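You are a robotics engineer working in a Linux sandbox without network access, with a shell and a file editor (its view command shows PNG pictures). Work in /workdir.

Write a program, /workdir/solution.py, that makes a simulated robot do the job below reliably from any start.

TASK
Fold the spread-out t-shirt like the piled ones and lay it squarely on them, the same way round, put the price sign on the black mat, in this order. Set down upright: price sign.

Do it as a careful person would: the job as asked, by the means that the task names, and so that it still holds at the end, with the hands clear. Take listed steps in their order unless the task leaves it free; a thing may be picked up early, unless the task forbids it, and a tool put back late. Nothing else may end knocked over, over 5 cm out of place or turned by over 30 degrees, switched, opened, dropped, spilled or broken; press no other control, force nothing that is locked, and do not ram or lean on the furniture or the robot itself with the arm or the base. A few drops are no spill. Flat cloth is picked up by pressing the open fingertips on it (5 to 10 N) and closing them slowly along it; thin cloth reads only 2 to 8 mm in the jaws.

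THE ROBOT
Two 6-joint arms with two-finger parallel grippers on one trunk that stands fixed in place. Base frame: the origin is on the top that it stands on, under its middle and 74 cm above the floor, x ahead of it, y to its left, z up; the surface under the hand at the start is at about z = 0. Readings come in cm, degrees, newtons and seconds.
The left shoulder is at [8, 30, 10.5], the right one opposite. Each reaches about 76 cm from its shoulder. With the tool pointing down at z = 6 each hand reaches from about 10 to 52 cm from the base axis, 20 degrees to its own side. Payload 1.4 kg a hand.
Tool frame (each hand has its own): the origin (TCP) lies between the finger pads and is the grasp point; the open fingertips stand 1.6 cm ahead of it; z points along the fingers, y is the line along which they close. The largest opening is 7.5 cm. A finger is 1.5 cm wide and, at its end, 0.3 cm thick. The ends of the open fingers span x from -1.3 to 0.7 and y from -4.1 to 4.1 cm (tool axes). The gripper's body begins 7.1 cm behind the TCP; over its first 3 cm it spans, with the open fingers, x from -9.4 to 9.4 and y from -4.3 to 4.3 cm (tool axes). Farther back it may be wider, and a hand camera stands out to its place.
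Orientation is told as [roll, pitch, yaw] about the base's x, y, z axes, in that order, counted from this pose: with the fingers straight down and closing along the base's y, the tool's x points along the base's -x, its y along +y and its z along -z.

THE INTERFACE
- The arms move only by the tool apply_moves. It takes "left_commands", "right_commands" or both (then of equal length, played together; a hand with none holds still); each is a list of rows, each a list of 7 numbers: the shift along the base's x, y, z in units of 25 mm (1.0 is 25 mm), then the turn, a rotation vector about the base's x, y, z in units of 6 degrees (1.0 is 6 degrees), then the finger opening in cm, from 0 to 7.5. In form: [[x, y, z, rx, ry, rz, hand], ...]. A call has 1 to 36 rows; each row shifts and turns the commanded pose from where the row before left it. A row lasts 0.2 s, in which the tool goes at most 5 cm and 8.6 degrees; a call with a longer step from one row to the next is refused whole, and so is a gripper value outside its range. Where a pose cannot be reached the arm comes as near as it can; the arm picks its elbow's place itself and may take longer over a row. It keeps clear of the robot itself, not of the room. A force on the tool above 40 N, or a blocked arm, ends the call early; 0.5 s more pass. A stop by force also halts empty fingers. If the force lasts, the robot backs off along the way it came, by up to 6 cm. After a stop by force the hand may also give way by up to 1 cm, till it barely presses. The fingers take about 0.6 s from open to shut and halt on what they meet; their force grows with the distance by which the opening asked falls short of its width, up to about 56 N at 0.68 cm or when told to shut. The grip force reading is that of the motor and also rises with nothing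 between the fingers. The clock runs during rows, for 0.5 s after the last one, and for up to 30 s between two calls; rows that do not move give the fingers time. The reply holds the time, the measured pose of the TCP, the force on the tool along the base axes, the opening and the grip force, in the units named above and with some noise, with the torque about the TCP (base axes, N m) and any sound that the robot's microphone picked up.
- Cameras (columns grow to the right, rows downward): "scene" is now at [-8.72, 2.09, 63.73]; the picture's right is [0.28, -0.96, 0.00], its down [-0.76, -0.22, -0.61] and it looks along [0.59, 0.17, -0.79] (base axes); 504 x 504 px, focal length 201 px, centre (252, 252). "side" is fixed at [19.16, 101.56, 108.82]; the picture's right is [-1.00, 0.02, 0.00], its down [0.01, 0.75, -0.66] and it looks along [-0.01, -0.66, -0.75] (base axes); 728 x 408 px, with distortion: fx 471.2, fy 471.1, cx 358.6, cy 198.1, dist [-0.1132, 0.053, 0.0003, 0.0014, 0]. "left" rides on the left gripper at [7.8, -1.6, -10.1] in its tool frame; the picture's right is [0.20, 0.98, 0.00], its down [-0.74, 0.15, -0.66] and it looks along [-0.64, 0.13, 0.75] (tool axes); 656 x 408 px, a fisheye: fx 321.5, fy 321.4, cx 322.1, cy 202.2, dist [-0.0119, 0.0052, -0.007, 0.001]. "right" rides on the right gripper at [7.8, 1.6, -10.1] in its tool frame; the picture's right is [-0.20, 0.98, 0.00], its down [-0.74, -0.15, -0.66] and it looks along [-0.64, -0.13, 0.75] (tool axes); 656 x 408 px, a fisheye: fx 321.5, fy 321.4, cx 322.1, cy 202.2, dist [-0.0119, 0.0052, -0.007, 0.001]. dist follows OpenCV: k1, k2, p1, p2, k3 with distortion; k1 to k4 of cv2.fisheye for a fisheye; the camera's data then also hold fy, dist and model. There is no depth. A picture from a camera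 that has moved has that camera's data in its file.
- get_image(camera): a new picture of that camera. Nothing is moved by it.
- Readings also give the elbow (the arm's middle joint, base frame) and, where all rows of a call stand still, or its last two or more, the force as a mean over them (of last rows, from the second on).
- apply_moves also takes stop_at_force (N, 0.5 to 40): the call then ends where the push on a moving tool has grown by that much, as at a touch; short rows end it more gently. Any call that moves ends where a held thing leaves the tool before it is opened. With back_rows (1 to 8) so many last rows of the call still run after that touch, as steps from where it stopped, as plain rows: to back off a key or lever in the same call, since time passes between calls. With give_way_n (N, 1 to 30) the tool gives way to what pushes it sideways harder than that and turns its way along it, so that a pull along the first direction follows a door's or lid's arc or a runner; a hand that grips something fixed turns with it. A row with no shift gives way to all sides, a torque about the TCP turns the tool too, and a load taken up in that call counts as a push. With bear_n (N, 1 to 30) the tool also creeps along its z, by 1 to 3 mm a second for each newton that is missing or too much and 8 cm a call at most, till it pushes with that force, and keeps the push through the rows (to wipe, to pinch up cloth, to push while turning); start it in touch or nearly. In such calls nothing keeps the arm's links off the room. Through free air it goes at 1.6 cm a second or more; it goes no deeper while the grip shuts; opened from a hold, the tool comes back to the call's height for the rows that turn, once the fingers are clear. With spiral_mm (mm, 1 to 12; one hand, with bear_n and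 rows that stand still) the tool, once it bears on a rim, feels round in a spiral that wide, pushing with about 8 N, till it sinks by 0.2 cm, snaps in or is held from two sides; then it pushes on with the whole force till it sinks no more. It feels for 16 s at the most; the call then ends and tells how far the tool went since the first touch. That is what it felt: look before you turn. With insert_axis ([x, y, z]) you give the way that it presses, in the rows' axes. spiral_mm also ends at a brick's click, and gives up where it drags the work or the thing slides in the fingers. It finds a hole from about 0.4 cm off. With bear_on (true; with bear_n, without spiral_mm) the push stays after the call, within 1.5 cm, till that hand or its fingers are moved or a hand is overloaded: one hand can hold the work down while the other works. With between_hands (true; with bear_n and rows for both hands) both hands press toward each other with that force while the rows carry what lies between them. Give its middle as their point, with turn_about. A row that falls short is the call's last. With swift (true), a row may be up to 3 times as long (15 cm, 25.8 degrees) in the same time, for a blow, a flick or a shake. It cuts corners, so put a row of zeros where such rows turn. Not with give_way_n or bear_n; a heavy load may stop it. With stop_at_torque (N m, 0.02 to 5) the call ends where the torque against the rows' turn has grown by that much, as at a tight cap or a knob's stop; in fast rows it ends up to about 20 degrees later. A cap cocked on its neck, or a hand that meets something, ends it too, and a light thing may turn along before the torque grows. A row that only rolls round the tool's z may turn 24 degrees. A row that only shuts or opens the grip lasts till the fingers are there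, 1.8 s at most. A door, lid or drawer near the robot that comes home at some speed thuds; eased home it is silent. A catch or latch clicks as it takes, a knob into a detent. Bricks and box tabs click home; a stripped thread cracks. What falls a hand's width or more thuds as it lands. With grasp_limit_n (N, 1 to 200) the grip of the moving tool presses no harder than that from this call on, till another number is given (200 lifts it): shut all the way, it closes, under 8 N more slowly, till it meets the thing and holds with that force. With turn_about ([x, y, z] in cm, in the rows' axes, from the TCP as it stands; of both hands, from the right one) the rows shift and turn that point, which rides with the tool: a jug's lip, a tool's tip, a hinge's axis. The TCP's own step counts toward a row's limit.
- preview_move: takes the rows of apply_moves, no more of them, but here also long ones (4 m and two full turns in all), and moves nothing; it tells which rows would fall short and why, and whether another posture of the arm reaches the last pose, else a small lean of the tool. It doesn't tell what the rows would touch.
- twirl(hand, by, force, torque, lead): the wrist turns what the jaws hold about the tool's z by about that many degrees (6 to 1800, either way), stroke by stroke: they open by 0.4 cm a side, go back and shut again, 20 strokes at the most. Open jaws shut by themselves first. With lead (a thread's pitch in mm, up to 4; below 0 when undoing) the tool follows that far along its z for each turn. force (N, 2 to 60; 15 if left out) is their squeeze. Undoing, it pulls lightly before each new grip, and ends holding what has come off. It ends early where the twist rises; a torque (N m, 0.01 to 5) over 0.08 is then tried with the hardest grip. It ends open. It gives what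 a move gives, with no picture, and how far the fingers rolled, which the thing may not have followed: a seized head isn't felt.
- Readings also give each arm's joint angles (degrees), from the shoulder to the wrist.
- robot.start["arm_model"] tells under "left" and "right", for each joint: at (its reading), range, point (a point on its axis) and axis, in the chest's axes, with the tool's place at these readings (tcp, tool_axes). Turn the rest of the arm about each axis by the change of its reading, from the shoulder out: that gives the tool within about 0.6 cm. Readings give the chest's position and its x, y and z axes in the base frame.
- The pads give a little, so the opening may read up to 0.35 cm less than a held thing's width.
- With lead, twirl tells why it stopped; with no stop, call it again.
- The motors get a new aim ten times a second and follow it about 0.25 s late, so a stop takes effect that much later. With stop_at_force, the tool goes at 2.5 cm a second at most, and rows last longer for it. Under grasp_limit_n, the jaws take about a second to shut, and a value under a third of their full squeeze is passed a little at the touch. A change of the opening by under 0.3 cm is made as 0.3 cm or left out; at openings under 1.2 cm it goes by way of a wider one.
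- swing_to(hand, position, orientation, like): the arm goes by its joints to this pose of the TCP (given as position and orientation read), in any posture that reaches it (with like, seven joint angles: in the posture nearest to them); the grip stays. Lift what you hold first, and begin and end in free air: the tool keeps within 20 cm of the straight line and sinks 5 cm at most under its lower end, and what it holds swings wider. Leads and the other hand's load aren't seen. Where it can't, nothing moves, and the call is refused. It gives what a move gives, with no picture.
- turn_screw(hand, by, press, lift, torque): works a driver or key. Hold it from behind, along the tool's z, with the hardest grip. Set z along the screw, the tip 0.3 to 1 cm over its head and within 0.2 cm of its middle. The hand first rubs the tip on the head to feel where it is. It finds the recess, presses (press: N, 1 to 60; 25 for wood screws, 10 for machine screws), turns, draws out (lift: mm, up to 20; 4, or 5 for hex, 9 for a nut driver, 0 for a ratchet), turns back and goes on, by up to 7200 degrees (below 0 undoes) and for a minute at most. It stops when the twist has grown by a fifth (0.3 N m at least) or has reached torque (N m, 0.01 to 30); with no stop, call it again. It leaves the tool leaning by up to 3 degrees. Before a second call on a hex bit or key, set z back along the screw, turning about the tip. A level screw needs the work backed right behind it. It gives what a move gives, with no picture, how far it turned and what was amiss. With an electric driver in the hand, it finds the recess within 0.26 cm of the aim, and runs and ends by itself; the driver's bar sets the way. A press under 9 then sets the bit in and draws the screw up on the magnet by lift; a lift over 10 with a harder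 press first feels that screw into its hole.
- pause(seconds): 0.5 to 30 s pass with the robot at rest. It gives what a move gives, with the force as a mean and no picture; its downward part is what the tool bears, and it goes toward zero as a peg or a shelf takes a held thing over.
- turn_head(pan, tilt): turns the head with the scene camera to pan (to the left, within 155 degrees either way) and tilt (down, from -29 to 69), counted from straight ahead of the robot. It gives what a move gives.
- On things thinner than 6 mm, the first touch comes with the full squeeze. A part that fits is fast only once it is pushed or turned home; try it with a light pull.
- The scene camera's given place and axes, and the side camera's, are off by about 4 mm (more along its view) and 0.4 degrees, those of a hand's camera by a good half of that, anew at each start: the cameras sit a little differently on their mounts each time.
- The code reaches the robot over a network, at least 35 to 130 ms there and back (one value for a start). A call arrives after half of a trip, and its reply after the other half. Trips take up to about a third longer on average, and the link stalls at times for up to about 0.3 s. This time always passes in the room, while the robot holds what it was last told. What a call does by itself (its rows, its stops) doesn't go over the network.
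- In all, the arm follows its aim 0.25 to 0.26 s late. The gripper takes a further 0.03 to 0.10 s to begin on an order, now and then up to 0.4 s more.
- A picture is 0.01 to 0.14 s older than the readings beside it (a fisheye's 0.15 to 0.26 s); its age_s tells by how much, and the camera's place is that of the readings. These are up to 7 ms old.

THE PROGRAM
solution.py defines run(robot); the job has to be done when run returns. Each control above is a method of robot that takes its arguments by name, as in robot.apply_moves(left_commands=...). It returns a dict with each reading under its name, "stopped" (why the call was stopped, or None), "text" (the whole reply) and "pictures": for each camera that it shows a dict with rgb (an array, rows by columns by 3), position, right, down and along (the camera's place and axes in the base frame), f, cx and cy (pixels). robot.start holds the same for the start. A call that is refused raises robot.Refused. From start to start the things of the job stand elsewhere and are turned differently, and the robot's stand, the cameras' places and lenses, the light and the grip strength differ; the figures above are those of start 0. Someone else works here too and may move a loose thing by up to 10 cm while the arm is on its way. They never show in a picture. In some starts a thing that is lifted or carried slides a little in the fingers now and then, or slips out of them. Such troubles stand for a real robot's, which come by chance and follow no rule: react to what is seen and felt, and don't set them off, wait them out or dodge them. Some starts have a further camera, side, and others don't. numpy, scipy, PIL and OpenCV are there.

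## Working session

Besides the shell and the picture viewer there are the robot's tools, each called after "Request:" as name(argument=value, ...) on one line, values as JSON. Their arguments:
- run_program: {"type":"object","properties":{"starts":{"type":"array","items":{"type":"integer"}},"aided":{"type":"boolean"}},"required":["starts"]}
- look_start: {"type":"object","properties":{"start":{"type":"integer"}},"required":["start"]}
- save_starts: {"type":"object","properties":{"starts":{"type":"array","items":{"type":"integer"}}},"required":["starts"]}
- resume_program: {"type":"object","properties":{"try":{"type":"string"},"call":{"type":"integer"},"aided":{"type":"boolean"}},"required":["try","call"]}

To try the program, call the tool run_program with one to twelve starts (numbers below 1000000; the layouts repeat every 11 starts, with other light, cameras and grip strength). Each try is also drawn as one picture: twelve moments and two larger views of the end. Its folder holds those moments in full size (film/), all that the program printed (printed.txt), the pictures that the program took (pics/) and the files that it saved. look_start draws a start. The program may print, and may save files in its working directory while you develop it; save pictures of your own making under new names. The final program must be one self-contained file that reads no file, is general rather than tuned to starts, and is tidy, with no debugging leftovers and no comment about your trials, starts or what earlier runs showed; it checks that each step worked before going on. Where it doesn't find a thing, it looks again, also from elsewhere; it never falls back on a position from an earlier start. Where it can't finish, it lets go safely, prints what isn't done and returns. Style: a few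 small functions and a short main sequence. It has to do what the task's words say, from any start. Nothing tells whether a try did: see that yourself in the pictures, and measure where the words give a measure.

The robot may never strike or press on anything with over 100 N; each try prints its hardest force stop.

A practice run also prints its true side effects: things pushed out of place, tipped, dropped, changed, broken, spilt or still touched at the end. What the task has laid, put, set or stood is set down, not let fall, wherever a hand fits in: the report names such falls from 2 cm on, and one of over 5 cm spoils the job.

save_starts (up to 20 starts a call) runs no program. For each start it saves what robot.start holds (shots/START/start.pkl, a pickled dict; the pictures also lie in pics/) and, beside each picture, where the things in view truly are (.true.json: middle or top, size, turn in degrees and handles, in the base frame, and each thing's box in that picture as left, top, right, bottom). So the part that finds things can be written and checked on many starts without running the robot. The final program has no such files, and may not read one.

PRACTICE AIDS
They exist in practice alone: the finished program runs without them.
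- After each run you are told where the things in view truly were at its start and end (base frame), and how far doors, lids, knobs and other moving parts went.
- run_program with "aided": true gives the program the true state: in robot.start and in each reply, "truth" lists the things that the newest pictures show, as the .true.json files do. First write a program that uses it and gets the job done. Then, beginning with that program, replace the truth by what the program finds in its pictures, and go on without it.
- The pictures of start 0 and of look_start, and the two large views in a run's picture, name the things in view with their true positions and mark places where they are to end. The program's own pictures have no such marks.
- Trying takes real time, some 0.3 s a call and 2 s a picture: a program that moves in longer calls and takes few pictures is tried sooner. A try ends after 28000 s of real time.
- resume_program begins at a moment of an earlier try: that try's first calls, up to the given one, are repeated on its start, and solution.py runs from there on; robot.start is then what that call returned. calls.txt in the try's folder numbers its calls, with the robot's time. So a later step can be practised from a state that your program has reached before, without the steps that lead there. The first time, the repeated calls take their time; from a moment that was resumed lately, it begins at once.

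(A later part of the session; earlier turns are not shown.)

```bash
cd /workdir; cat main.py
```

```text
"""Fold the spread-out t-shirt, lay it on the pile, then stand the price sign on the black mat.

The shirt stays print up: its sides and then its lower half are tucked underneath. A folded shirt
needs two hands and only one reaches the pile, so the pile is slid over for the stacking and back
to its place afterwards. Lengths are in cm and angles in degrees; a pose is that of the fingertips.
"""
from itertools import islice, product

import cv2
import numpy as np
from scipy import ndimage
from scipy.optimize import least_squares
from scipy.spatial.transform import Rotation as Rot

TIP = 1.6
UP = np.array([0., 0., 1.])
DOWN = Rot.from_matrix(np.diag([-1., 1., -1.]))
SIDE = {'left': 1, 'right': -1}
CELL = .25
GRID = np.stack(np.meshgrid(np.arange(-8, 66, CELL), np.arange(-46, 72, CELL), [0.], indexing='ij'), -1)[:, :, 0]
FLAT, STRIP, PACKET, PILE, STACK = (.3,), (1.,), (1., 2.), (2., 3.), (2., 5.5)
SIGN_HEIGHT = 6.
P = dict(sb=.55, thin=.12, h=12., back=13., run=12.5, hw=5.5, bias=1.5, grab=2.5, sz=8.5, wide=.2, taper=0, meet=23, gap=2.,
         seg=4., pz=.8, rlean=25, llean=0, sf=3, sv=4, stretch=1., lu=16, ru=14, e1=0, e2=0, rt=25, sx=28.5, sa=0, up=.4, fb=1, end=1.9, lag=3.5)


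class Trouble(Exception):
    """A step did not work."""


def check(fine, what):
    if not fine:
        raise Trouble(what)


# Geometry

def way(angle):
    return np.array([np.cos(np.radians(angle)), np.sin(np.radians(angle)), 0.])


def heading(vector):
    return np.degrees(np.arctan2(vector[1], vector[0]))


def at(point, z):
    return np.array([point[0], point[1], z], float)


def apart(a, b):
    return np.hypot(a[0] - b[0], a[1] - b[1])


def tool(yaw, tilt=0., toward=None):
    """Fingers down and closing across the yaw, their tips leaning by tilt toward a heading."""
    lean = way((yaw if toward is None else toward) - 90) * np.radians(tilt)
    return Rot.from_rotvec(lean) * Rot.from_rotvec(UP * np.radians(yaw)) * DOWN


class Box:
    """A rectangle on the table; for a shirt, u runs from collar to hem and v to the left of that."""

    def __init__(self, centre, angle, length=0., width=0.):
        self.centre, self.angle, self.length, self.width = at(centre, 0), angle, length, width
        self.u, self.v = way(angle), way(angle + 90)

    def spot(self, u, v, z=0.):
        return at(self.centre + u * self.u + v * self.v, z)

    def matches(self, other, cm, degrees):
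        return apart(self.centre, other.centre) < cm and abs(self.angle - other.angle) < degrees


# Motion

class Arm:
    """The arm's reach, from its joint model, and how its true poses differ from those that it reads."""

    def __init__(self, model, chest):
        self.foot, shoulder, _, elbow, pitch, swivel, roll = np.array(model['point']) + chest
        wrist = roll + np.array(model['axis'][6]) * np.dot(swivel - roll, model['axis'][6])
        self.offset = np.array(model['tool_axes']) @ (wrist - model['tcp'] - chest) - UP * TIP
        self.upper, self.fore, self.neck = np.linalg.norm([elbow - shoulder, pitch - elbow, wrist - pitch], axis=1)
        self.out, self.height = apart(shoulder, self.foot), shoulder[2]
        self.faults, self.shift = np.zeros(5), np.zeros(3)

    def bend(self, tip, turn, angles):
        """The pose after further turns of the wrist's roll, swivel and pitch, the shoulder and the foot."""
        wrist, along = tip + turn.apply(self.offset), turn.apply(UP)
        out = way(heading(wrist - self.foot))
        hinge = np.cross(UP, out)
        swivel = np.cross(hinge, along) / np.linalg.norm(np.cross(hinge, along))
        points = wrist, wrist, wrist - self.neck * np.cross(swivel, hinge), at(self.foot + self.out * out, self.height)
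        for point, axis, angle in zip((*points, self.foot), (along, swivel, hinge, hinge, UP), angles):
            spin = Rot.from_rotvec(axis * np.radians(angle))
            tip, turn = point + spin.apply(tip - point), spin * turn
        return tip, turn

    def true(self, tip, turn):
        tip, turn = self.bend(tip, turn, self.faults)
        return tip + self.shift, turn

    def read(self, tip, turn):
        return self.bend(tip - self.shift, turn, -self.faults)

    def lean(self, tip, turn, level=False):
        """The tool leaned outward just enough to reach tip; with level, keeping both tips equally high."""
        axis, across = np.cross(turn.apply(UP), way(heading(tip - self.foot))), turn.apply([0, 1, 0])
        if level and abs(axis @ across) > .6 * np.linalg.norm(axis):
            axis = across * (axis @ across)
        turns = Rot.from_rotvec(np.radians(np.arange(85.))[:, None] * axis / np.linalg.norm(axis)) * turn
        wrist, along = tip - self.shift + turns.apply(self.offset) - at(self.foot, self.height), turns.apply(UP)
        radius = np.hypot(wrist[:, 0], wrist[:, 1])
        slope = np.arctan2(along[:, 2], (along * wrist)[:, :2].sum(1) / radius)
        slope = np.where(slope > 2, slope - 2 * np.pi, slope)
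        r, z = radius - self.out - self.neck * np.cos(slope), wrist[:, 2] - self.neck * np.sin(slope)
        span = np.hypot(r, z)
        bend = np.arccos(np.clip((span ** 2 + self.fore ** 2 - self.upper ** 2) / (2 * span * self.fore), -1, 1))
        fits = (span < self.upper + self.fore - 1) & (np.degrees(np.arctan2(z, r) - bend - slope) < 98 + self.faults[2])
        return turns[int(np.argmax(fits))]

    def facing(self, box):
        """The yaw along a box that rolls the wrist least."""
        azimuth = heading(box.centre - self.foot)
        return azimuth + (box.angle - azimuth + 90) % 180 - 90

    def arc(self, start, end, tilt=0.):
        """Poses from start to end that swing round the arm's foot and keep the wrist within its range."""
        def polar(tip, turn):
            azimuth = heading(tip - self.foot)
            roll = (heading(turn.apply([0, 1, 0])) - azimuth + 90) % 360 - 180
            return np.array([azimuth, apart(tip, self.foot), tip[2], roll])
        between = np.linspace(polar(*start), polar(*end), 4)[1:-1]
        return [(at(self.foot + way(a) * r, z), tool(a + roll, tilt)) for a, r, z, roll in between] + [end]


def rows_through(poses, opening):
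    return [[*(end - start - (after.apply(UP) - before.apply(UP)) * TIP) / 2.5,
             *np.degrees((after * before.inv()).as_rotvec()) / 6, opening]
            for (start, before), (end, after) in zip(poses, poses[1:])]


class Bot:
    """The robot, with its latest readings and the poses and openings last asked of its hands."""

    def __init__(self, robot):
        self.robot, self.now = robot, robot.start
        self.arms = {s: Arm(self.now['arm_model'][s], np.array(self.now['chest position'])) for s in SIDE}
        self.first = {s: self.reading(s) for s in SIDE}
        self.aim = dict(self.first)
        self.grip = {s: 7.5 for s in SIDE}

    def reading(self, s):
        turn = Rot.from_euler('xyz', self.now[s + '_orientation'], degrees=True) * DOWN
        return np.array(self.now[s + '_position']) + turn.apply(UP) * TIP, turn

    def pose(self, s):
        return self.arms[s].true(*self.reading(s))

    def opening(self, s):
        return self.now[s + '_opening']

    def snap(self, camera):
        self.now = self.robot.pause(seconds=.5)
        cam = self.robot.get_image(camera=camera)['pictures'][camera]
        return ridden(cam, self.reading(camera), self.pose(camera)) if camera in SIDE else cam

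    def send(self, rows, press=None, **options):
        """Plays rows, pressing down with that many newtons if asked; False if they were cut short."""
        options.update(dict(bear_n=press, insert_axis=[0, 0, -1]) if press else {})
        count = len(next(iter(rows.values())))
        for part in np.array_split(np.arange(count), -(-count // 36)):
            commands = {s + '_commands': np.array(r, float)[part].tolist() for s, r in rows.items()}
            try:
                self.now = self.robot.apply_moves(**commands, **options)
            except self.robot.Refused as refusal:
                self.now = dict(self.robot.pause(seconds=.5), stopped=repr(refusal))
            self.grip.update({s: r[part[-1]][6] for s, r in rows.items()})
            if self.now['stopped'] or 'out of reach' in self.now['text']:
                self.aim.update({s: self.pose(s) for s in rows})
                return False
        if press:
            self.aim.update({s: (at(self.aim[s][0], self.pose(s)[0][2] - 1), self.aim[s][1]) for s in rows})
        return True

    def stay(self, hands, openings, press=None):
        self.send({s: [[0, 0, -.001, 0, 0, 0, self.grip[s] if gap is None else gap] for gap in openings] for s in hands}, press)

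    def touch(self, hands):
        """Lowers the hands gently until they sink no more."""
        for _ in range(4):
            heights = {s: self.pose(s)[0][2] for s in hands}
            self.stay(hands, [None] * 6, 3)
            if all(z - self.pose(s)[0][2] < .2 for s, z in heights.items()):
                return

    def leg(self, goals, openings, step):
        """Rows that take the hands together in straight lines to their goals, step cm a row at most."""
        count = 1
        while True:
            rows, ends = {}, {}
            for s, (tip, turn) in goals.items():
                start, swing = self.aim[s], (turn * self.aim[s][1].inv()).as_rotvec()
                poses = [start]
                for k in np.arange(1, count + 1) / count:
                    point = start[0] + (tip - start[0]) * k
                    poses.append((point, self.arms[s].lean(point, Rot.from_rotvec(swing * k) * start[1])))
                rows[s], ends[s] = rows_through([self.arms[s].read(*p) for p in poses], openings[s]), poses[-1]
            every = np.concatenate(list(rows.values()))
            excess = max(np.linalg.norm(every[:, :3], axis=1).max() * 2.5 / step,
                         np.linalg.norm(every[:, 3:6], axis=1).max() * 6 / 8.5)
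            if excess <= 1:
                self.aim.update(ends)
                return rows
            count = int(count * excess) + 1
            check(count < 150, 'a hand has no smooth way to its goal')

    def go(self, paths, step=4.8, press=None, exact=False, **options):
        """Moves the hands through their poses, each with an opening if given; exact makes up for sag."""
        rows, openings = {s: [] for s in paths}, dict(self.grip)
        slack = {s: (self.aim[s][0] - self.pose(s)[0]) * exact for s in paths}
        for keys in zip(*paths.values()):
            openings.update({s: key[2] for s, key in zip(paths, keys) if len(key) > 2})
            goals = {s: (key[0] + slack[s], key[1]) for s, key in zip(paths, keys)}
            for s, new in self.leg(goals, openings, step).items():
                rows[s] += new
        return self.send(rows, press, **options)

    def route(self, s, pose, height):
        """Up to a safe height, round, and to the point that high above pose."""
        above = at(self.aim[s][0], max(height, self.aim[s][0][2])), self.aim[s][1]
        return [above] + self.arms[s].arc(above, (at(pose[0], height), pose[1]))

    def fits(self, s, tip, turn):
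        """Whether the hand can come down to a pose and keep clear of the robot, by its readings and in truth."""
        arm = self.arms[s]
        if (arm.lean(tip, turn) * turn.inv()).magnitude() > np.radians(6):
            return False
        room = [(tip + .4 * way(angle) - UP * .3, turn) for angle in range(0, 360, 90)]
        poses = [arm.read(p, arm.lean(p, r)) for p, r in [self.aim[s]] + self.route(s, (tip, turn), 14) + room]
        rows = np.array(rows_through(poses + [(tip, arm.lean(tip, turn))], 7.5)).tolist()
        return 'fall short' not in self.robot.preview_move(**{s + '_commands': rows})['text']

    def draw_back(self, hands):
        """Lifts the hands, then draws each toward its own shoulder and so away from the other arm."""
        self.go({s: [(at(tip, max(tip[2], 6)), turn), (at(tip + 5 * way(heading(self.arms[s].foot - tip)), 10), turn)]
                 for s in hands for tip, turn in [self.pose(s)]}, 4)

    def rest(self, across=None):
        """Parks the hands out to their sides; or one stretched across the table, to show what its arm hid."""
        places = {s: (-45 * k, 42) if s == across else (67 * k + 5, 29) for s, k in SIDE.items()}
        for s in *SIDE, None:
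            if self.go({s: self.route(s, (self.arms[s].foot + r * way(a), tool(a)), 15) for s, (a, r) in places.items()}):
                return
            check(s, 'the arms are blocked')
            self.draw_back([s])


# Vision

def ridden(cam, start, end):
    """A hand's camera, moved as the hand is from one pose to another."""
    spin = end[1] * start[1].inv()
    axes = {name: spin.apply(cam[name]) for name in ('right', 'down', 'along')}
    return dict(cam, position=end[0] + spin.apply(cam['position'] - start[0]), **axes)


def project(cam, points):
    x, y, z = np.moveaxis((points - cam['position']) @ np.array([cam['right'], cam['down'], cam['along']]).T, -1, 0)
    r = np.hypot(x, y) + 1e-9
    angle = np.arctan2(r, z)
    fisheye = cam.get('model') == 'fisheye'
    scale = (angle * np.polyval([*cam['dist'][::-1], 1], angle ** 2) if fisheye else np.tan(angle)) / r
    pixels = np.stack([cam['cx'] + cam['f'] * x * scale, cam['cy'] + cam.get('fy', cam['f']) * y * scale], -1) - .5
    return np.where(angle[..., None] < 1.05, pixels, -1e3).astype('f4')


def tints(cam, z):
    """Plans of the table at height z: how much redder, bluer and lighter than the bare wood each cell is."""
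    rgb = cv2.remap(cam['rgb'].astype('f4'), project(cam, GRID + UP * z), None, cv2.INTER_LINEAR,
                    borderValue=[np.nan] * 3)
    r, g, b = np.moveaxis(np.log(rgb + 10), -1, 0)
    plans = np.array([r - g, b - g, g])
    return plans - np.median(plans[:, g >= np.nanpercentile(g, 60)], 1)[:, None, None]


def blobs(mask):
    """Each patch of a plan that is a centimetre wide or more, from the smallest to the largest."""
    labels, count = ndimage.label(ndimage.binary_opening(ndimage.median_filter(mask, 3), np.ones((4, 4))))
    return sorted((labels == i + 1 for i in range(count)), key=np.sum)


def filled_out(patch):
    return cv2.fillConvexPoly(np.uint8(patch), cv2.convexHull(cv2.findNonZero(np.uint8(patch))), 1) > 0


def cloths(cam, heights, region=True):
    """Footprints of the red things in a region that are seen to fill the given heights."""
    masks = [ndimage.binary_fill_holes(tints(cam, z)[:2].sum(0) > .5) for z in heights]
    return [patch for patch in blobs(np.all(masks, 0) & region) if patch.sum() * CELL ** 2 > 200]


def outline(points, angle, skip=.15):
    """The box round a garment, along its sides; the share skip at the collar end is left out of these."""
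    for _ in range(4):
        u, v = points @ way(angle), points @ way(angle + 90)
        near, far = np.percentile(u, [.05, 99.5])
        cuts = np.arange(near + skip * (far - near), far - 2.5)
        sides = np.array([np.percentile(v[abs(u - cut) < 1], [0, 100]) for cut in cuts])
< truncated lines 311-403 >
...rue)['position'], (true[1] * read[1].inv()).apply(rays)
            lengths = (FLAT - eye[2]) / np.minimum(rays[:, 2], -.02)
            cells = (eye + rays * lengths[:, None] - GRID[0, 0]).T[:2] / CELL
            gaps = ndimage.map_coordinates(distances, cells, order=1, mode='nearest') - guess[8]
            found.append(gaps * 20 / lengths * abs(rays[:, 2]))
        return np.concatenate(found)
    guess, doubt = np.zeros(9), np.array([.2] * 5 + [1] * 4)
    for cut in 3, 1.5, .7, .4:
        near = abs(misses(guess)) < cut
        guess = least_squares(lambda x: np.r_[misses(x)[near], x * doubt], guess, loss='soft_l1', f_scale=cut / 4).x
    return np.mean(abs(misses(guess)) < .3)


def calibrate(bot):
    """The hands lie some degrees off their readings; their cameras tell by how much."""
    middle, distances = look(bot, 'the shirt', shirt_distances)
    shots = {s: [] for s in SIDE}
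    for x, y, z in (23, 33, 20), (12, 15, 17), (28, 16, 22), (46, 17, 14), (40, 36, 12):
        paths = {}
        for s, k in SIDE.items():
            tip = np.array([x, k * y, z])
            azimuth = heading(tip - bot.arms[s].foot)
            paths[s] = bot.route(s, (tip, tool(azimuth + np.clip(heading(middle - tip) - azimuth, -95, 95))), z)
        bot.go(paths)
        for s in SIDE:
            cam = bot.snap(s)
            shots[s].append((bot.reading(s), cam, border_rays(cam)))
    P['shots'] = shots, distances
    for s, arm in bot.arms.items():
        share = fit_faults(arm, bot.first[s], shots[s], distances)
        print('  CAL', s, arm.faults, arm.shift, share)
        bot.aim[s] = arm.true(*bot.aim[s])


# Handling cloth

def let_go(bot, aways, opening=2.5):
    bot.go({s: [(tip + UP * .1, turn, opening), (tip + UP * .2, turn), (tip + away + UP * .5, turn),
                (tip + away + UP * 8, turn)] for s, away in aways.items() for tip, turn in [bot.aim[s]]}, 3)


def pinch(bot, spots, opening):
    """Presses the open fingertips on the cloth and closes them along it; a hand that gets none tries again."""
    spots = {s: (tip, bot.arms[s].lean(tip + UP * 3.5, turn, True)) for s, (tip, turn) in spots.items()}
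    bot.go({s: bot.route(s, spot, 12) for s, spot in spots.items()})
    for force in 6, 8, 9:
        bot.go({s: [(tip + UP * 3.5, turn, opening)] for s, (tip, turn) in spots.items()}, 3)
        bot.go({s: [(tip + UP * .8, turn)] for s, (tip, turn) in spots.items()}, 1.5, exact=True)
        bot.stay(spots, [opening] * 12, force)
        bot.stay(spots, [*np.arange(opening - .5, 1.3, -.5), 0])
        bot.stay(spots, [0] * 3)
        spots = {s: spot for s, spot in spots.items() if bot.opening(s) < (P['thin'] if force < 7 else .12)}
        if not spots:
            return
        let_go(bot, {s: 0 for s in spots})
    raise Trouble('the fingers got no hold of the cloth')


def carry(bot, paths, step):
    moved = bot.go(paths, step)
    check(all(bot.opening(s) > .1 for s in paths), 'the shirt slipped out of the fingers')
    return moved


def slide(bot, shirt, goal, holds, stretch=0.):
    """Slides and turns the shirt under lightly pressed fingertips; holds are (u, v, yaw, tilt) on it for each hand."""
    def poses(share, heights):
        box = Box(shirt.centre + (goal.centre - shirt.centre) * share, shirt.angle + (goal.angle - shirt.angle) * share)
        return {s: (box.spot(u + np.sign(u) * stretch * share ** .5, v, heights[s]), tool(box.angle + yaw, tilt), 6)
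                for s, (u, v, yaw, tilt) in holds.items()}
    start = poses(0, dict.fromkeys(holds, 1.))
    bot.go({s: bot.route(s, pose[:2], 12) + [(at(pose[0], 5), *pose[1:]), pose] for s, pose in start.items()})
    bot.touch(holds)
    steps = [poses(share, {s: bot.aim[s][0][2] for s in holds}) for share in np.linspace(0, 1, 9)[1:]]
    bot.go({s: [step[s] for step in steps] for s in holds}, P['sv'], P['sf'])
    bot.draw_back(holds)


def bring(bot, shirt, goal, holds, *sight):
    """Slides the shirt until it is seen to lie at the goal."""
    for _ in range(3):
        slide(bot, shirt, Box(goal.centre, goal.angle + np.clip(goal.angle - shirt.angle, -3, 3)), holds, P['stretch'])
        shirt = look(bot, 'the shirt', find_garment, goal, *sight)
        if shirt.matches(goal, 2.2, 4.5):
            return shirt
    raise Trouble('the shirt does not follow the hands')


def tuck_side(bot, shirt, side, flap):
    """Lifts the shirt by a fold line at hem and shoulder and lays it down over the side that hangs from it."""
    inward, line = -side * shirt.v, side * (shirt.width / 2 - flap)
    spots = {'left': shirt.spot(shirt.length / 2 - 3, line), 'right': shirt.spot(3.8 - shirt.length / 2, line - side * P['taper'])}

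    def path(*keys):
        return {s: [(at(spots[s] + inward * d + shirt.u * .4 * k, z), tool(shirt.angle, tilt, heading(inward)))
                    for d, z, tilt in keys] for s, k in SIDE.items()}
    pinch(bot, {s: (spot, tool(shirt.angle)) for s, spot in spots.items()}, 4.5)
    tilts, drag = ((22, 20, 15), 1.5) if side > 0 else ((-8, 0, 0), 2.5)
    carry(bot, path((2, 4, 0), (13.5, 17.5, tilts[0])), 3)
    carry(bot, path((10.5, 11, tilts[1]), (6 - drag, 4.5, tilts[2]), (1.25 - drag, 1.5, tilts[2])), 2)
    let_go(bot, dict.fromkeys(SIDE, -1.5 * inward))
    folded = look(bot, 'the shirt', find_garment, shirt, *((FLAT, .52) if side < 0 else (STRIP,)))
    check(abs(folded.width - shirt.width + flap) < 3, 'a side of the shirt did not fold under')
    return folded


def abreast(keys, half):
    """Paths for two hands that lean together over a strip's edges, from keys of (middle point, heading)."""
    return {s: [(point + k * half * way(angle + 90), tool(angle - 90 * k, 25 + 7 * k)) for point, angle in keys]
            for s, k in SIDE.items()}


def pinch_across(bot, strip, u, z, opening):
    """Takes the strip at both edges; gives half the span at which the hands hold it taut."""
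    pinch(bot, {s: p[0] for s, p in abreast([(strip.spot(u, 0, z), strip.angle)], strip.width / 2 - 1.9).items()}, opening)
    return apart(bot.pose('left')[0], bot.pose('right')[0]) / 2 + .6


def tuck_hem(bot, strip):
    """Lifts the strip by its middle, draws the hem in and lays the upper half down over it."""
    def path(*keys):
        return abreast([(strip.spot(P['bias'] + u, 0, z), strip.angle) for u, z in keys], half)
    half = pinch_across(bot, strip, P['bias'], 0, P['hw'])
    h, back, run = P['h'], P['back'], P['run']
    carry(bot, path((-1, 4.5), (-5, h), (-back, h)), 3)
    carry(bot, path((run * .4 - back, h - 1), (run * .8 - back, h / 2 + 1.5), (run - back, 3)), 3)
    let_go(bot, dict.fromkeys(SIDE, 1.5 * strip.u))
    packet = look(bot, 'the shirt', find_garment, Box(strip.spot(-10, 0), strip.angle), PACKET)
    check(packet.length < .7 * strip.length, 'the hem did not fold under')
    return Box(strip.spot((packet.centre - strip.centre) @ strip.u, 0), strip.angle, packet.length, strip.width)


def stack(bot, packet, pile):
    """Draws the packet by its fold up onto the pile, whose edge combs the lower half flat."""
    u = packet.length / 2 - P['grab']
    half = pinch_across(bot, packet, u, 1.5, 4.5)
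    start, end = packet.spot(u, 0), pile.spot(pile.length / 2 - P['end'], 0)
    keys = [(at(start + (end - start) * share, z), pile.angle) for share, z in ((.4, P['sz']), (.7, 8), (1, 6.5))]
    carry(bot, abreast([(at(start, P['sz']), packet.angle)] + keys, half), 2)
    let_go(bot, dict.fromkeys(SIDE, 1.5 * pile.u))
    stacked = look(bot, 'the pile', find_garment, pile, STACK)
    check(max(stacked.length - pile.length, stacked.width - pile.width) < 5, 'the shirt is not square on the pile')
    return stacked


def push(bot, s, pile, goal, side, tilt):
    """Pushes the pile by the foot of one side (1 for its left) along a smooth curve to the goal."""
    chord = goal.centre - pile.centre
    share = np.linspace(0, 1, int(np.linalg.norm(chord) / P['seg']) + 2)[:, None]
    first, last = (-side * box.v * np.linalg.norm(chord) for box in (pile, goal))
    points = pile.centre + share ** 2 * (3 - 2 * share) * chord + share * (1 - share) * ((1 - share) * first - share * last)
    courses = 6 * share * (1 - share) * chord + (1 - share) * (1 - 3 * share) * first - share * (2 - 3 * share) * last
    keys = [(points[0], courses[0], gap) for gap in (5.5, 3.5)] + [(*key, 1.4) for key in zip(points, courses)]
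    path = []
    for point, course, gap in keys:
        tip, angle = at(point - way(heading(course)) * (pile.width / 2 + gap), P['pz']), heading(course)
        path.append((tip, bot.arms[s].lean(tip + UP, tool(angle + 90 + 90 * SIDE[s], tilt, angle), True)))
    tip, turn = path[0]
    bot.go({s: bot.route(s, path[0], 14) + [(at(tip, 5), turn, 7.5)]})
    bot.go({s: [(at(tip, 2.7), turn)]}, 1.5, exact=1 - UP)
    bot.touch([s])
    height = bot.aim[s][0][2] + P['up']
    for tip, turn in path[1:]:
        if not bot.go({s: [(at(tip, height), turn)]}, 2, exact=P['fb'] * (1 - UP)) and bot.now['stopped']:
            break
    tip, turn = bot.aim[s]
    bot.go({s: [(at(tip + side * goal.v * 4, z), turn) for z in (3, 14)]}, 4)


# The sign

def sign_grips(bot, sign):
    """The ways to take the sign by its faces that keep a hand clear of the robot, the best first."""
    for u, s, z, v, tilt in product((0, 1.3, -1.3, 2.6, -2.6), SIDE, (2, 3.5), (0, .9, -.9), (0, 20, 35)):
        yaw = bot.arms[s].facing(sign)
        pose = Box(sign.centre, yaw).spot(u, v, z), tool(yaw, tilt)
        if bot.fits(s, *pose):
            yield s, pose, u, tilt


def take_sign(bot, s, sign, tip, turn, unseen):
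    """Comes down on the sign and shuts the hand; unless told to go unseen, its camera must find the sign still there."""
    bot.go({s: [key + (7.5,) for key in bot.route(s, (tip, turn), 14)]})
    bot.go({s: [(at(tip, SIGN_HEIGHT + 2), turn)]}, 1.5)
    seen = find_sign(bot.snap(s), sign)
    if seen and apart(seen.centre, sign.centre) < 2.5:
        tip = tip + sign.v * np.clip((seen.centre - sign.centre) @ sign.v, -1, 1)
    elif not unseen:
        return False
    for _ in range(2):
        if bot.pose(s)[0][2] > tip[2] + .6 and not bot.go({s: [(tip, turn)]}, 1, exact=True, stop_at_force=12):
            break
    if bot.pose(s)[0][2] < SIGN_HEIGHT - 1.5:
        bot.go({s: [(*bot.aim[s], 0)] * 4})
    return 2 < bot.opening(s) < 4.2


def carry_sign(bot, s, u, tilt, goal):
    """Carries the sign low over the table: out between mast and arm to the middle, in the left hand on to the goal."""
    arm, tip, turn = bot.arms[s], bot.pose(s)[0], bot.aim[s][1]
    gates = [gate for gate in ((-1, -14.5), (5, -13), (16, -8)) if gate[0] > tip[0] + 2 and tip[1] < 0]
    path = [(at(point, tip[2] + 3), turn) for point in [tip] + gates]
    for box in [Box((20, 8), 120)] * int(tip[1] < 0) + [goal] * (s == 'left'):
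        yaw = arm.facing(box)
        path += arm.arc(path[-1], (at(box.centre + u * way(yaw), tip[2] + 3), tool(yaw, tilt)), tilt)
    bot.go({s: path}, 2)
    if bot.opening(s) > 2:
        bot.go({s: [(at(bot.aim[s][0], tip[2] + 1), bot.aim[s][1])]}, 1)
        bot.touch([s])


def move_sign(bot, guess, goal, done):
    """Carries the sign toward the goal until it is seen standing at a place that will do."""
    before, misses = None, 0
    for _ in range(10):
        sign = look(bot, 'the upright sign', find_sign, guess, across='left')
        if done(sign.centre):
            return sign
        misses = misses + 1 if before and apart(sign.centre, before.centre) < 1.5 else 0
        bot.rest()
        grips = list(islice(sign_grips(bot, sign), max(misses, 1)))
        check(grips, 'the sign stands where no hand fits')
        before, (s, pose, u, tilt) = sign, grips[-1]
        print('  GRIP', s, pose[0], u, tilt)
        if take_sign(bot, s, sign, *pose, misses):
            carry_sign(bot, s, u, tilt, goal)
        tip, turn = bot.pose(s)
        bot.go({s: [(tip, turn, gap) for gap in (5, 7.5, 7.5)] + [(at(tip, 14), turn)]}, 2)
        guess = Box(tip, 0)
    raise Trouble('the sign did not get to its place')


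# The job

def fold_shirt(bot, shirt, width):
    """Side folds with the shirt aslant, where the arms don't cross; then the hem, with it straight ahead."""
    shirt = bring(bot, shirt, Box((31.5, 8), 62), {'left': (12, 10, 0, 0), 'right': (-14, -11, 0, 0)}, FLAT, .52)
    flap = (shirt.width - width - P['wide']) / 2
    strip = tuck_side(bot, tuck_side(bot, shirt, -1, flap), 1, flap)
    holds = {'left': (P['lu'], -P['e1'], 0, 0), 'right': (-P['ru'], P['e2'], 90, P['rt'])}
    return tuck_hem(bot, bring(bot, strip, Box((P['sx'], 10), P['sa']), holds, STRIP))


def fetch_pile(bot, pile, packet):
    goal = Box(packet.spot((packet.length + pile.length) / 2 + P['gap'], 0), packet.angle - P['lag'])
    for _ in range(3):
        push(bot, 'left', pile, goal, 1, 0)
        seen = look(bot, 'the pile', find_garment, goal, PILE, 0, (GRID - goal.spot(2 - pile.length / 2, 0)) @ goal.u > 0)
        pile = Box(seen.spot((seen.length - pile.length) / 2, 0), seen.angle, pile.length, pile.width)
        if (pile.centre - goal.centre) @ goal.v < 1.5:
            return pile
        goal = Box(pile.centre - pile.v * ((pile.centre - goal.centre) @ goal.v), pile.angle)
    raise Trouble('the pile does not slide')


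def return_pile(bot, pile, home):
    for _ in range(4):
        if pile.centre[1] < P['meet'] - 5:
            push(bot, 'right', pile, Box(pile.centre + (home.centre - pile.centre) * (P['meet'] - pile.centre[1]) / (home.centre[1] - pile.centre[1]), home.angle), -1, P['rlean'])
        else:
            push(bot, 'left', pile, home, -1, P['llean'])
        seen = look(bot, 'the pile', find_garment, Box(pile.spot(0, 15), home.angle), STACK)
        pile = Box(seen.centre, home.angle + np.clip(seen.angle - home.angle, -6, 6), pile.length, pile.width)
        if (home.centre - pile.centre) @ home.v < 2.5:
            break
    check(seen.matches(home, 5, 25), 'the pile is not back in its place')


def do_job(bot, steps):
    calibrate(bot)
    sign = move_sign(bot, None, Box((10, 56), 80), lambda place: apart(place, (31.5, 8)) > 33)
    shirt, pile = look(bot, 'the shirt or the pile', find_shirt_and_pile)
    packet = fold_shirt(bot, shirt, pile.width)
    steps.pop(0)
    home = look(bot, 'the pile', find_garment, pile, PILE)
    pile = fetch_pile(bot, home, packet)
    stack(bot, packet, pile)
    return_pile(bot, pile, home)
    steps.pop(0)
    mat = look(bot, 'the black mat', find_mat, across='left')
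    move_sign(bot, sign, mat, lambda place: apart(place, mat.centre) < 2.2)
    bot.rest()


def run(robot):
    bot = Bot(robot)
    steps = ['fold the shirt', 'lay it on the pile', 'put the sign on the mat']
    try:
        do_job(bot, steps)
    except (Trouble, robot.Refused) as trouble:
        print(f'Stopped: {trouble}. Not done: {", ".join(steps)}.')
        let_go(bot, dict.fromkeys(SIDE, 0), 7.5)
        bot.rest()
```

```bash
cd /workdir; cat mk.sh; cat dev.py; cat quiet.py; cat tmp/hs.py; cat tmp/fin.py; cat chk.py
```

```text
#!/bin/bash
# usage: mk.sh "VARIANTS-expression" "starts" [experiment.py]
cat quiet.py main.py dev.py model.txt $3 > solution.py
echo "VARIANTS = ${1:-None}" >> solution.py
python3 -c "
from tools import start
print('KEYS =',[float(start(s)['pictures']['scene']['f']) for s in ${2:-range(12)}])" >> solution.py
python3 -c "import ast;ast.parse(open('/workdir/solution.py').read())"


# ---- dev only
np.set_printoptions(precision=1, suppress=True, linewidth=250)
import sys as _sys
VARIANTS = None
FAKE = False
ARMS = {}
_init = Bot.__init__


def _bot_init(self, robot):
    _init(self, robot)
    ARMS.update(self.arms)


Bot.__init__ = _bot_init


def _who():
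    f, names = _sys._getframe(2), []
    while f:
        n = f.f_code.co_name
        if n not in ('send', 'stay', 'go', 'run', '_run', 'do_job', '<dictcomp>', '<module>', 'carry', 'fold_shirt') and f.f_globals is globals():
            names.append(n)
        f = f.f_back
    return '<'.join(names[:3])


def _truth(r):
    for t in r.get('truth') or []:
        if 'corners' in t:
            print('    T shirt', t['corners'], t['top_z'], 'own', t['own_corners'], 'neck', t.get('neck'))
        elif 'fold' in t['name'] or 'sign' in t['name']:
            print('    T', t['name'][:6], t.get('centre'), t.get('yaw'), t.get('tilt'))


class Spy:
    def __init__(self, robot):
        self.r, self.start, self.Refused, self.n, self.pic = robot, robot.start, robot.Refused, 0, 0

    def apply_moves(self, **k):
        try:
            r = self.r.apply_moves(**k)
        except self.Refused as e:
            print('REFUSED', e)
            raise
        self.n += 1
        line = f"#{self.n} {r['time_s']:.0f}s {_who()}"
        for s in SIDE:
            if s + '_commands' in k:
                turn = Rot.from_euler('xyz', r[s + '_orientation'], degrees=True) * DOWN
                tip = np.array(r[s + '_position']) + turn.apply(UP) * TIP
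                if ARMS:
                    tip, turn = ARMS[s].true(tip, turn)
                line += f" |{s[0]} {tip} k{np.degrees(np.arcsin(turn.apply([0, 1, 0])[2])):.0f} t{np.degrees(np.arccos(min(1, -turn.apply(UP)[2]))):.0f} F{np.round(r[s + '_wrist_force']).astype(int)} g{r[s + '_opening']:.2f}"
        if r['stopped'] or 'out of reach' in r['text']:
            line += ' STOP ' + str(r['stopped']) + ' ' + r['text'][:200].replace('\n', ' ')
        print(line)
        return r

    def get_image(self, camera):
        r = self.r.get_image(camera=camera)
        self.n += 1
        print(f'#{self.n} pic {camera}')
        if camera == 'scene':
            _truth(r)
        return r

    def __getattr__(self, name):
        def call(**k):
            r = getattr(self.r, name)(**k)
            self.n += 1
            if name not in ('pause', 'turn_head', 'preview_move'):
                print(f'#{self.n} {name}', r['text'][:120].replace('\n', ' ') if name == 'preview_move' else k)
            return r
        return call


Box.__repr__ = lambda b: f'<{b.centre[:2]} a={b.angle:.1f} {b.length:.1f}x{b.width:.1f}>'
_look, _run, _find_sign = look, run, find_sign


def look(bot, what, find, *args, **k):
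    if FAKE:
        bot.rest(**k)
        found = fake_look(bot, what, find, *args)
    else:
        found = _look(bot, what, find, *args, **k)
    print('  SEEN', what, str(found)[:100].replace('\n', ' '))
    return found


def find_sign(cam, guess=None):
    found = FAKE_SIGN[0] if FAKE else _find_sign(cam, guess)
    print('  sign', found, '%.2f' % P.get('score', 0))
    return found


_stack = stack


def close_up(bot, box):
    for places in ({'left': (box.spot(-8, 24, 9), -70), 'right': (box.spot(-8, -24, 9), 70)}, {'left': (box.spot(-10, 4, 20), -10)}):
        bot.go({s: bot.route(s, (p, tool(a, 20 * (p[2] < 10))), 15) + [(p, tool(a, 20 * (p[2] < 10)), 7.5)] for s, (p, a) in places.items()})
        for s in places:
            bot.snap(s)
        bot.rest()


def stack(bot, packet, pile):
    found = _stack(bot, packet, pile)
    if P.get('close'):
        close_up(bot, found)
    return found


def run(robot):
    robot.start.setdefault('arm_model', MODEL)
    if VARIANTS and 'scene' in robot.start['pictures']:
        f = robot.start['pictures']['scene']['f']
        k = int(np.argmin(np.abs(np.array(KEYS) - f)))
        P.update(VARIANTS[k % len(VARIANTS)] if abs(KEYS[k] - f) < .002 else {})
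    print(P)
    (globals().get('experiment') or _run)(Spy(robot))
import builtins
_log = open('log.txt', 'w', buffering=1)
def print(*a, **k): builtins.print(*a, file=_log, **k)
import sys; sys.path.insert(0,'tmp')
from tr import *
def tips(l): return np.array([re.search(rf'\|{s} \[([^\]]*)\]',l)[1].split() for s in 'lr'],float)
X=[]
for r in sys.argv[1:]:
    for d in sorted(glob.glob(f'runs/{r}_start*')):
        S=stages(d)
        if 'stack' not in S: continue
        L=[l for l in open(d+'/log.txt') if re.match(r'#\d+ \d+s ',l)]
        try:
            i=[k for k,l in enumerate(L) if l.split()[2]=='stack'][-1]; j=[k for k,l in enumerate(L) if l.split()[2]=='tuck_hem']
            i0=[k for k,l in enumerate(L) if l.split()[2]=='stack'][0]
            p,e=tips(L[i0-1]),tips(L[i]); p0,e0=tips(L[j[0]-1]),tips(L[j[-1]])
        except Exception as ex: print(d,ex); continue
        st=S['bring']['seen']; pl=S['fetch_pile']['seen']; K=S['tuck_hem']; Z=S['stack']
        yaw=lambda t:-np.degrees(np.arctan2(t[0,0]-t[1,0],t[0,1]-t[1,1]))
        n0=lat(K['neck'],pl); n1=lat(Z['neck'],pl)
        print(d[5:].replace('start','').ljust(7),'tuck yaw %5.1f neck %4.1f'%(yaw(e0)-yaw(p0),lat(K['neck']-S['bring']['neck']+np.r_[st[:2],0],st)),'| hem-pinch',K['own'][:2,0]-p[::-1,0],'hem after',Z['own'][:2,0]-Z['neck'][0],'| yaw %5.1f %5.1f'%(yaw(p)-pl[2],yaw(e)-pl[2]),'v %4.1f %4.1f'%(lat(p.mean(0),pl),lat(e.mean(0),pl)),'span %.1f %.1f'%(p[0,1]-p[1,1],e[0,1]-e[1,1]),'z',e[:,2],'neck %4.1f -> %4.1f'%(n0,n1))
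        X.append([1,n0,yaw(e)-yaw(p),lat(e.mean(0),pl)-lat(p.mean(0),pl),n1])
X=np.array(X); w=np.linalg.lstsq(X[:,:-1],X[:,-1],rcond=None)[0]; print(np.round(w,2).tolist(),X[:,-1].std(),(X[:,:-1]@w-X[:,-1]).std())
import sys; sys.path.insert(0,'tmp')
from tr import *
for r in sys.argv[1:]:
    for d in sorted(glob.glob(f'runs/{r}_start*')):
        txt=open(d+'/log.txt').read()
        S=stages(d)
        flags=re.findall(r'^#\d+ \d+s (\S+).*STOP (.{0,60})',txt,re.M)+re.findall(r'REFUSED.*|Stopped.*',txt)
        jaws=[l for l in txt.split('\n') if re.match(r'#\d+ \d+s pinch',l)]
        g=[re.findall(r' g(\d\.\d+)',l) for l in jaws]; g=['/'.join(x[1:] for x in b) for a,b in zip(g,g[1:]) if float(a[0])<1.2 and float(b[0])<1.2]
        if 'return_pile' not in S: print(d[5:],flags); continue
        R=S['return_pile']; F=sorted(R['F'],key=lambda f:-f[2])
        if len(F)<2: print(d,'no truth',flags); continue
        top,low=F; a=np.radians(top[3]-90); U=np.array([np.cos(a),np.sin(a)]); V=np.array([-U[1],U[0]])
        c=order(R['c'])[:,:2]-top[:2]; n=R['neck'][:2]-top[:2]
        print(d[5:].replace('start','').ljust(7),'v',c@V,'u',c@U,'neck %.1f %.1f'%(n@U,n@V),'top %.1f'%R['top'],'hem',(R['own'][:2,:2]-top[:2])@U,'top-low',top[:2]-low[:2],'%.0f'%(top[3]-low[3]),*g,flags or '')
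import sys, io, contextlib, numpy as np
import fake
src=open('main.py').read()+open('dev.py').read()+open('model.txt').read()
G={'__name__':'sol'}; exec(compile(src,'sol','exec'),G)
G['FAKE']=True; Box=G['Box']
i=int(sys.argv[1]); G['P'].update(eval(sys.argv[2]) if len(sys.argv)>2 else {})
R=fake.Fake(i,True); cam=R.start['pictures']['scene']
G['FAKE_SIGN']=[G['_find_sign'](cam)]
st={'w':32.6,'pile':Box((43.6,52.5),1,22.2,17.5)}
def fake_look(bot,what,find,*a):
    who=sys._getframe(2).f_code.co_name; loc=sys._getframe(2).f_locals
    if find is G['shirt_distances']: return find(cam)
    if 'mat' in what: return Box((21,47),90,11.6,10)
    if 'sign' in what: return G['FAKE_SIGN'][0]
    if find is G['find_shirt_and_pile']: return G['outline'](G['GRID'][G['cloths'](cam,G['FLAT'])[-1]],0,.52),st['pile']
    g=a[0]
    if who=='tuck_side': st['w']-=loc['flap']; return Box(g.spot(0,-loc['side']*loc['flap']/2),g.angle,43.8,st['w'])
    if who=='tuck_hem': return Box(g.spot(.5,0),g.angle,23,18)
    if what=='the shirt': return Box(g.centre,g.angle,43.8,st['w'])
    if who=='return_pile': return st['pile']
    if who=='fetch_pile': return Box(g.spot(1,0),g.angle,20.2,17.5)
    return st['pile']
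G['fake_look']=fake_look
_push=G['push']
def push(bot,s,pile,goal,side,tilt): _push(bot,s,pile,goal,side,tilt); st['pile']=Box(goal.centre,goal.angle,22.2,17.5)
G['push']=push
_cs=G['carry_sign']
_ts=G['take_sign']
def ts(*a):
    R.thick=3.1; return _ts(*a)
G['take_sign']=ts
def cs(bot,s,a,b,goal):
    _cs(bot,s,a,b,goal); R.thick=.3; G['FAKE_SIGN'][0]=Box(bot.aim[s][0],goal.angle,8,3.2)
G['carry_sign']=cs
G['find_mat']=lambda cam: Box((21,47),90,11.6,10)
G['fit_faults']=lambda *a: 1.
G['border_rays']=lambda c: None
buf=io.StringIO()
try:
    with contextlib.redirect_stdout(buf): G['run'](R)
finally:
    L=buf.getvalue().splitlines()
    for k,l in enumerate(L):
        if '!!!' in l: print(l[7:110],'<<',L[k+1][:60])
        elif len(sys.argv)>3 and l.startswith('#') and 'pic' not in l: print(l[:150])
    print(L[-1][:100], 'time %.0f'%R.t)
```

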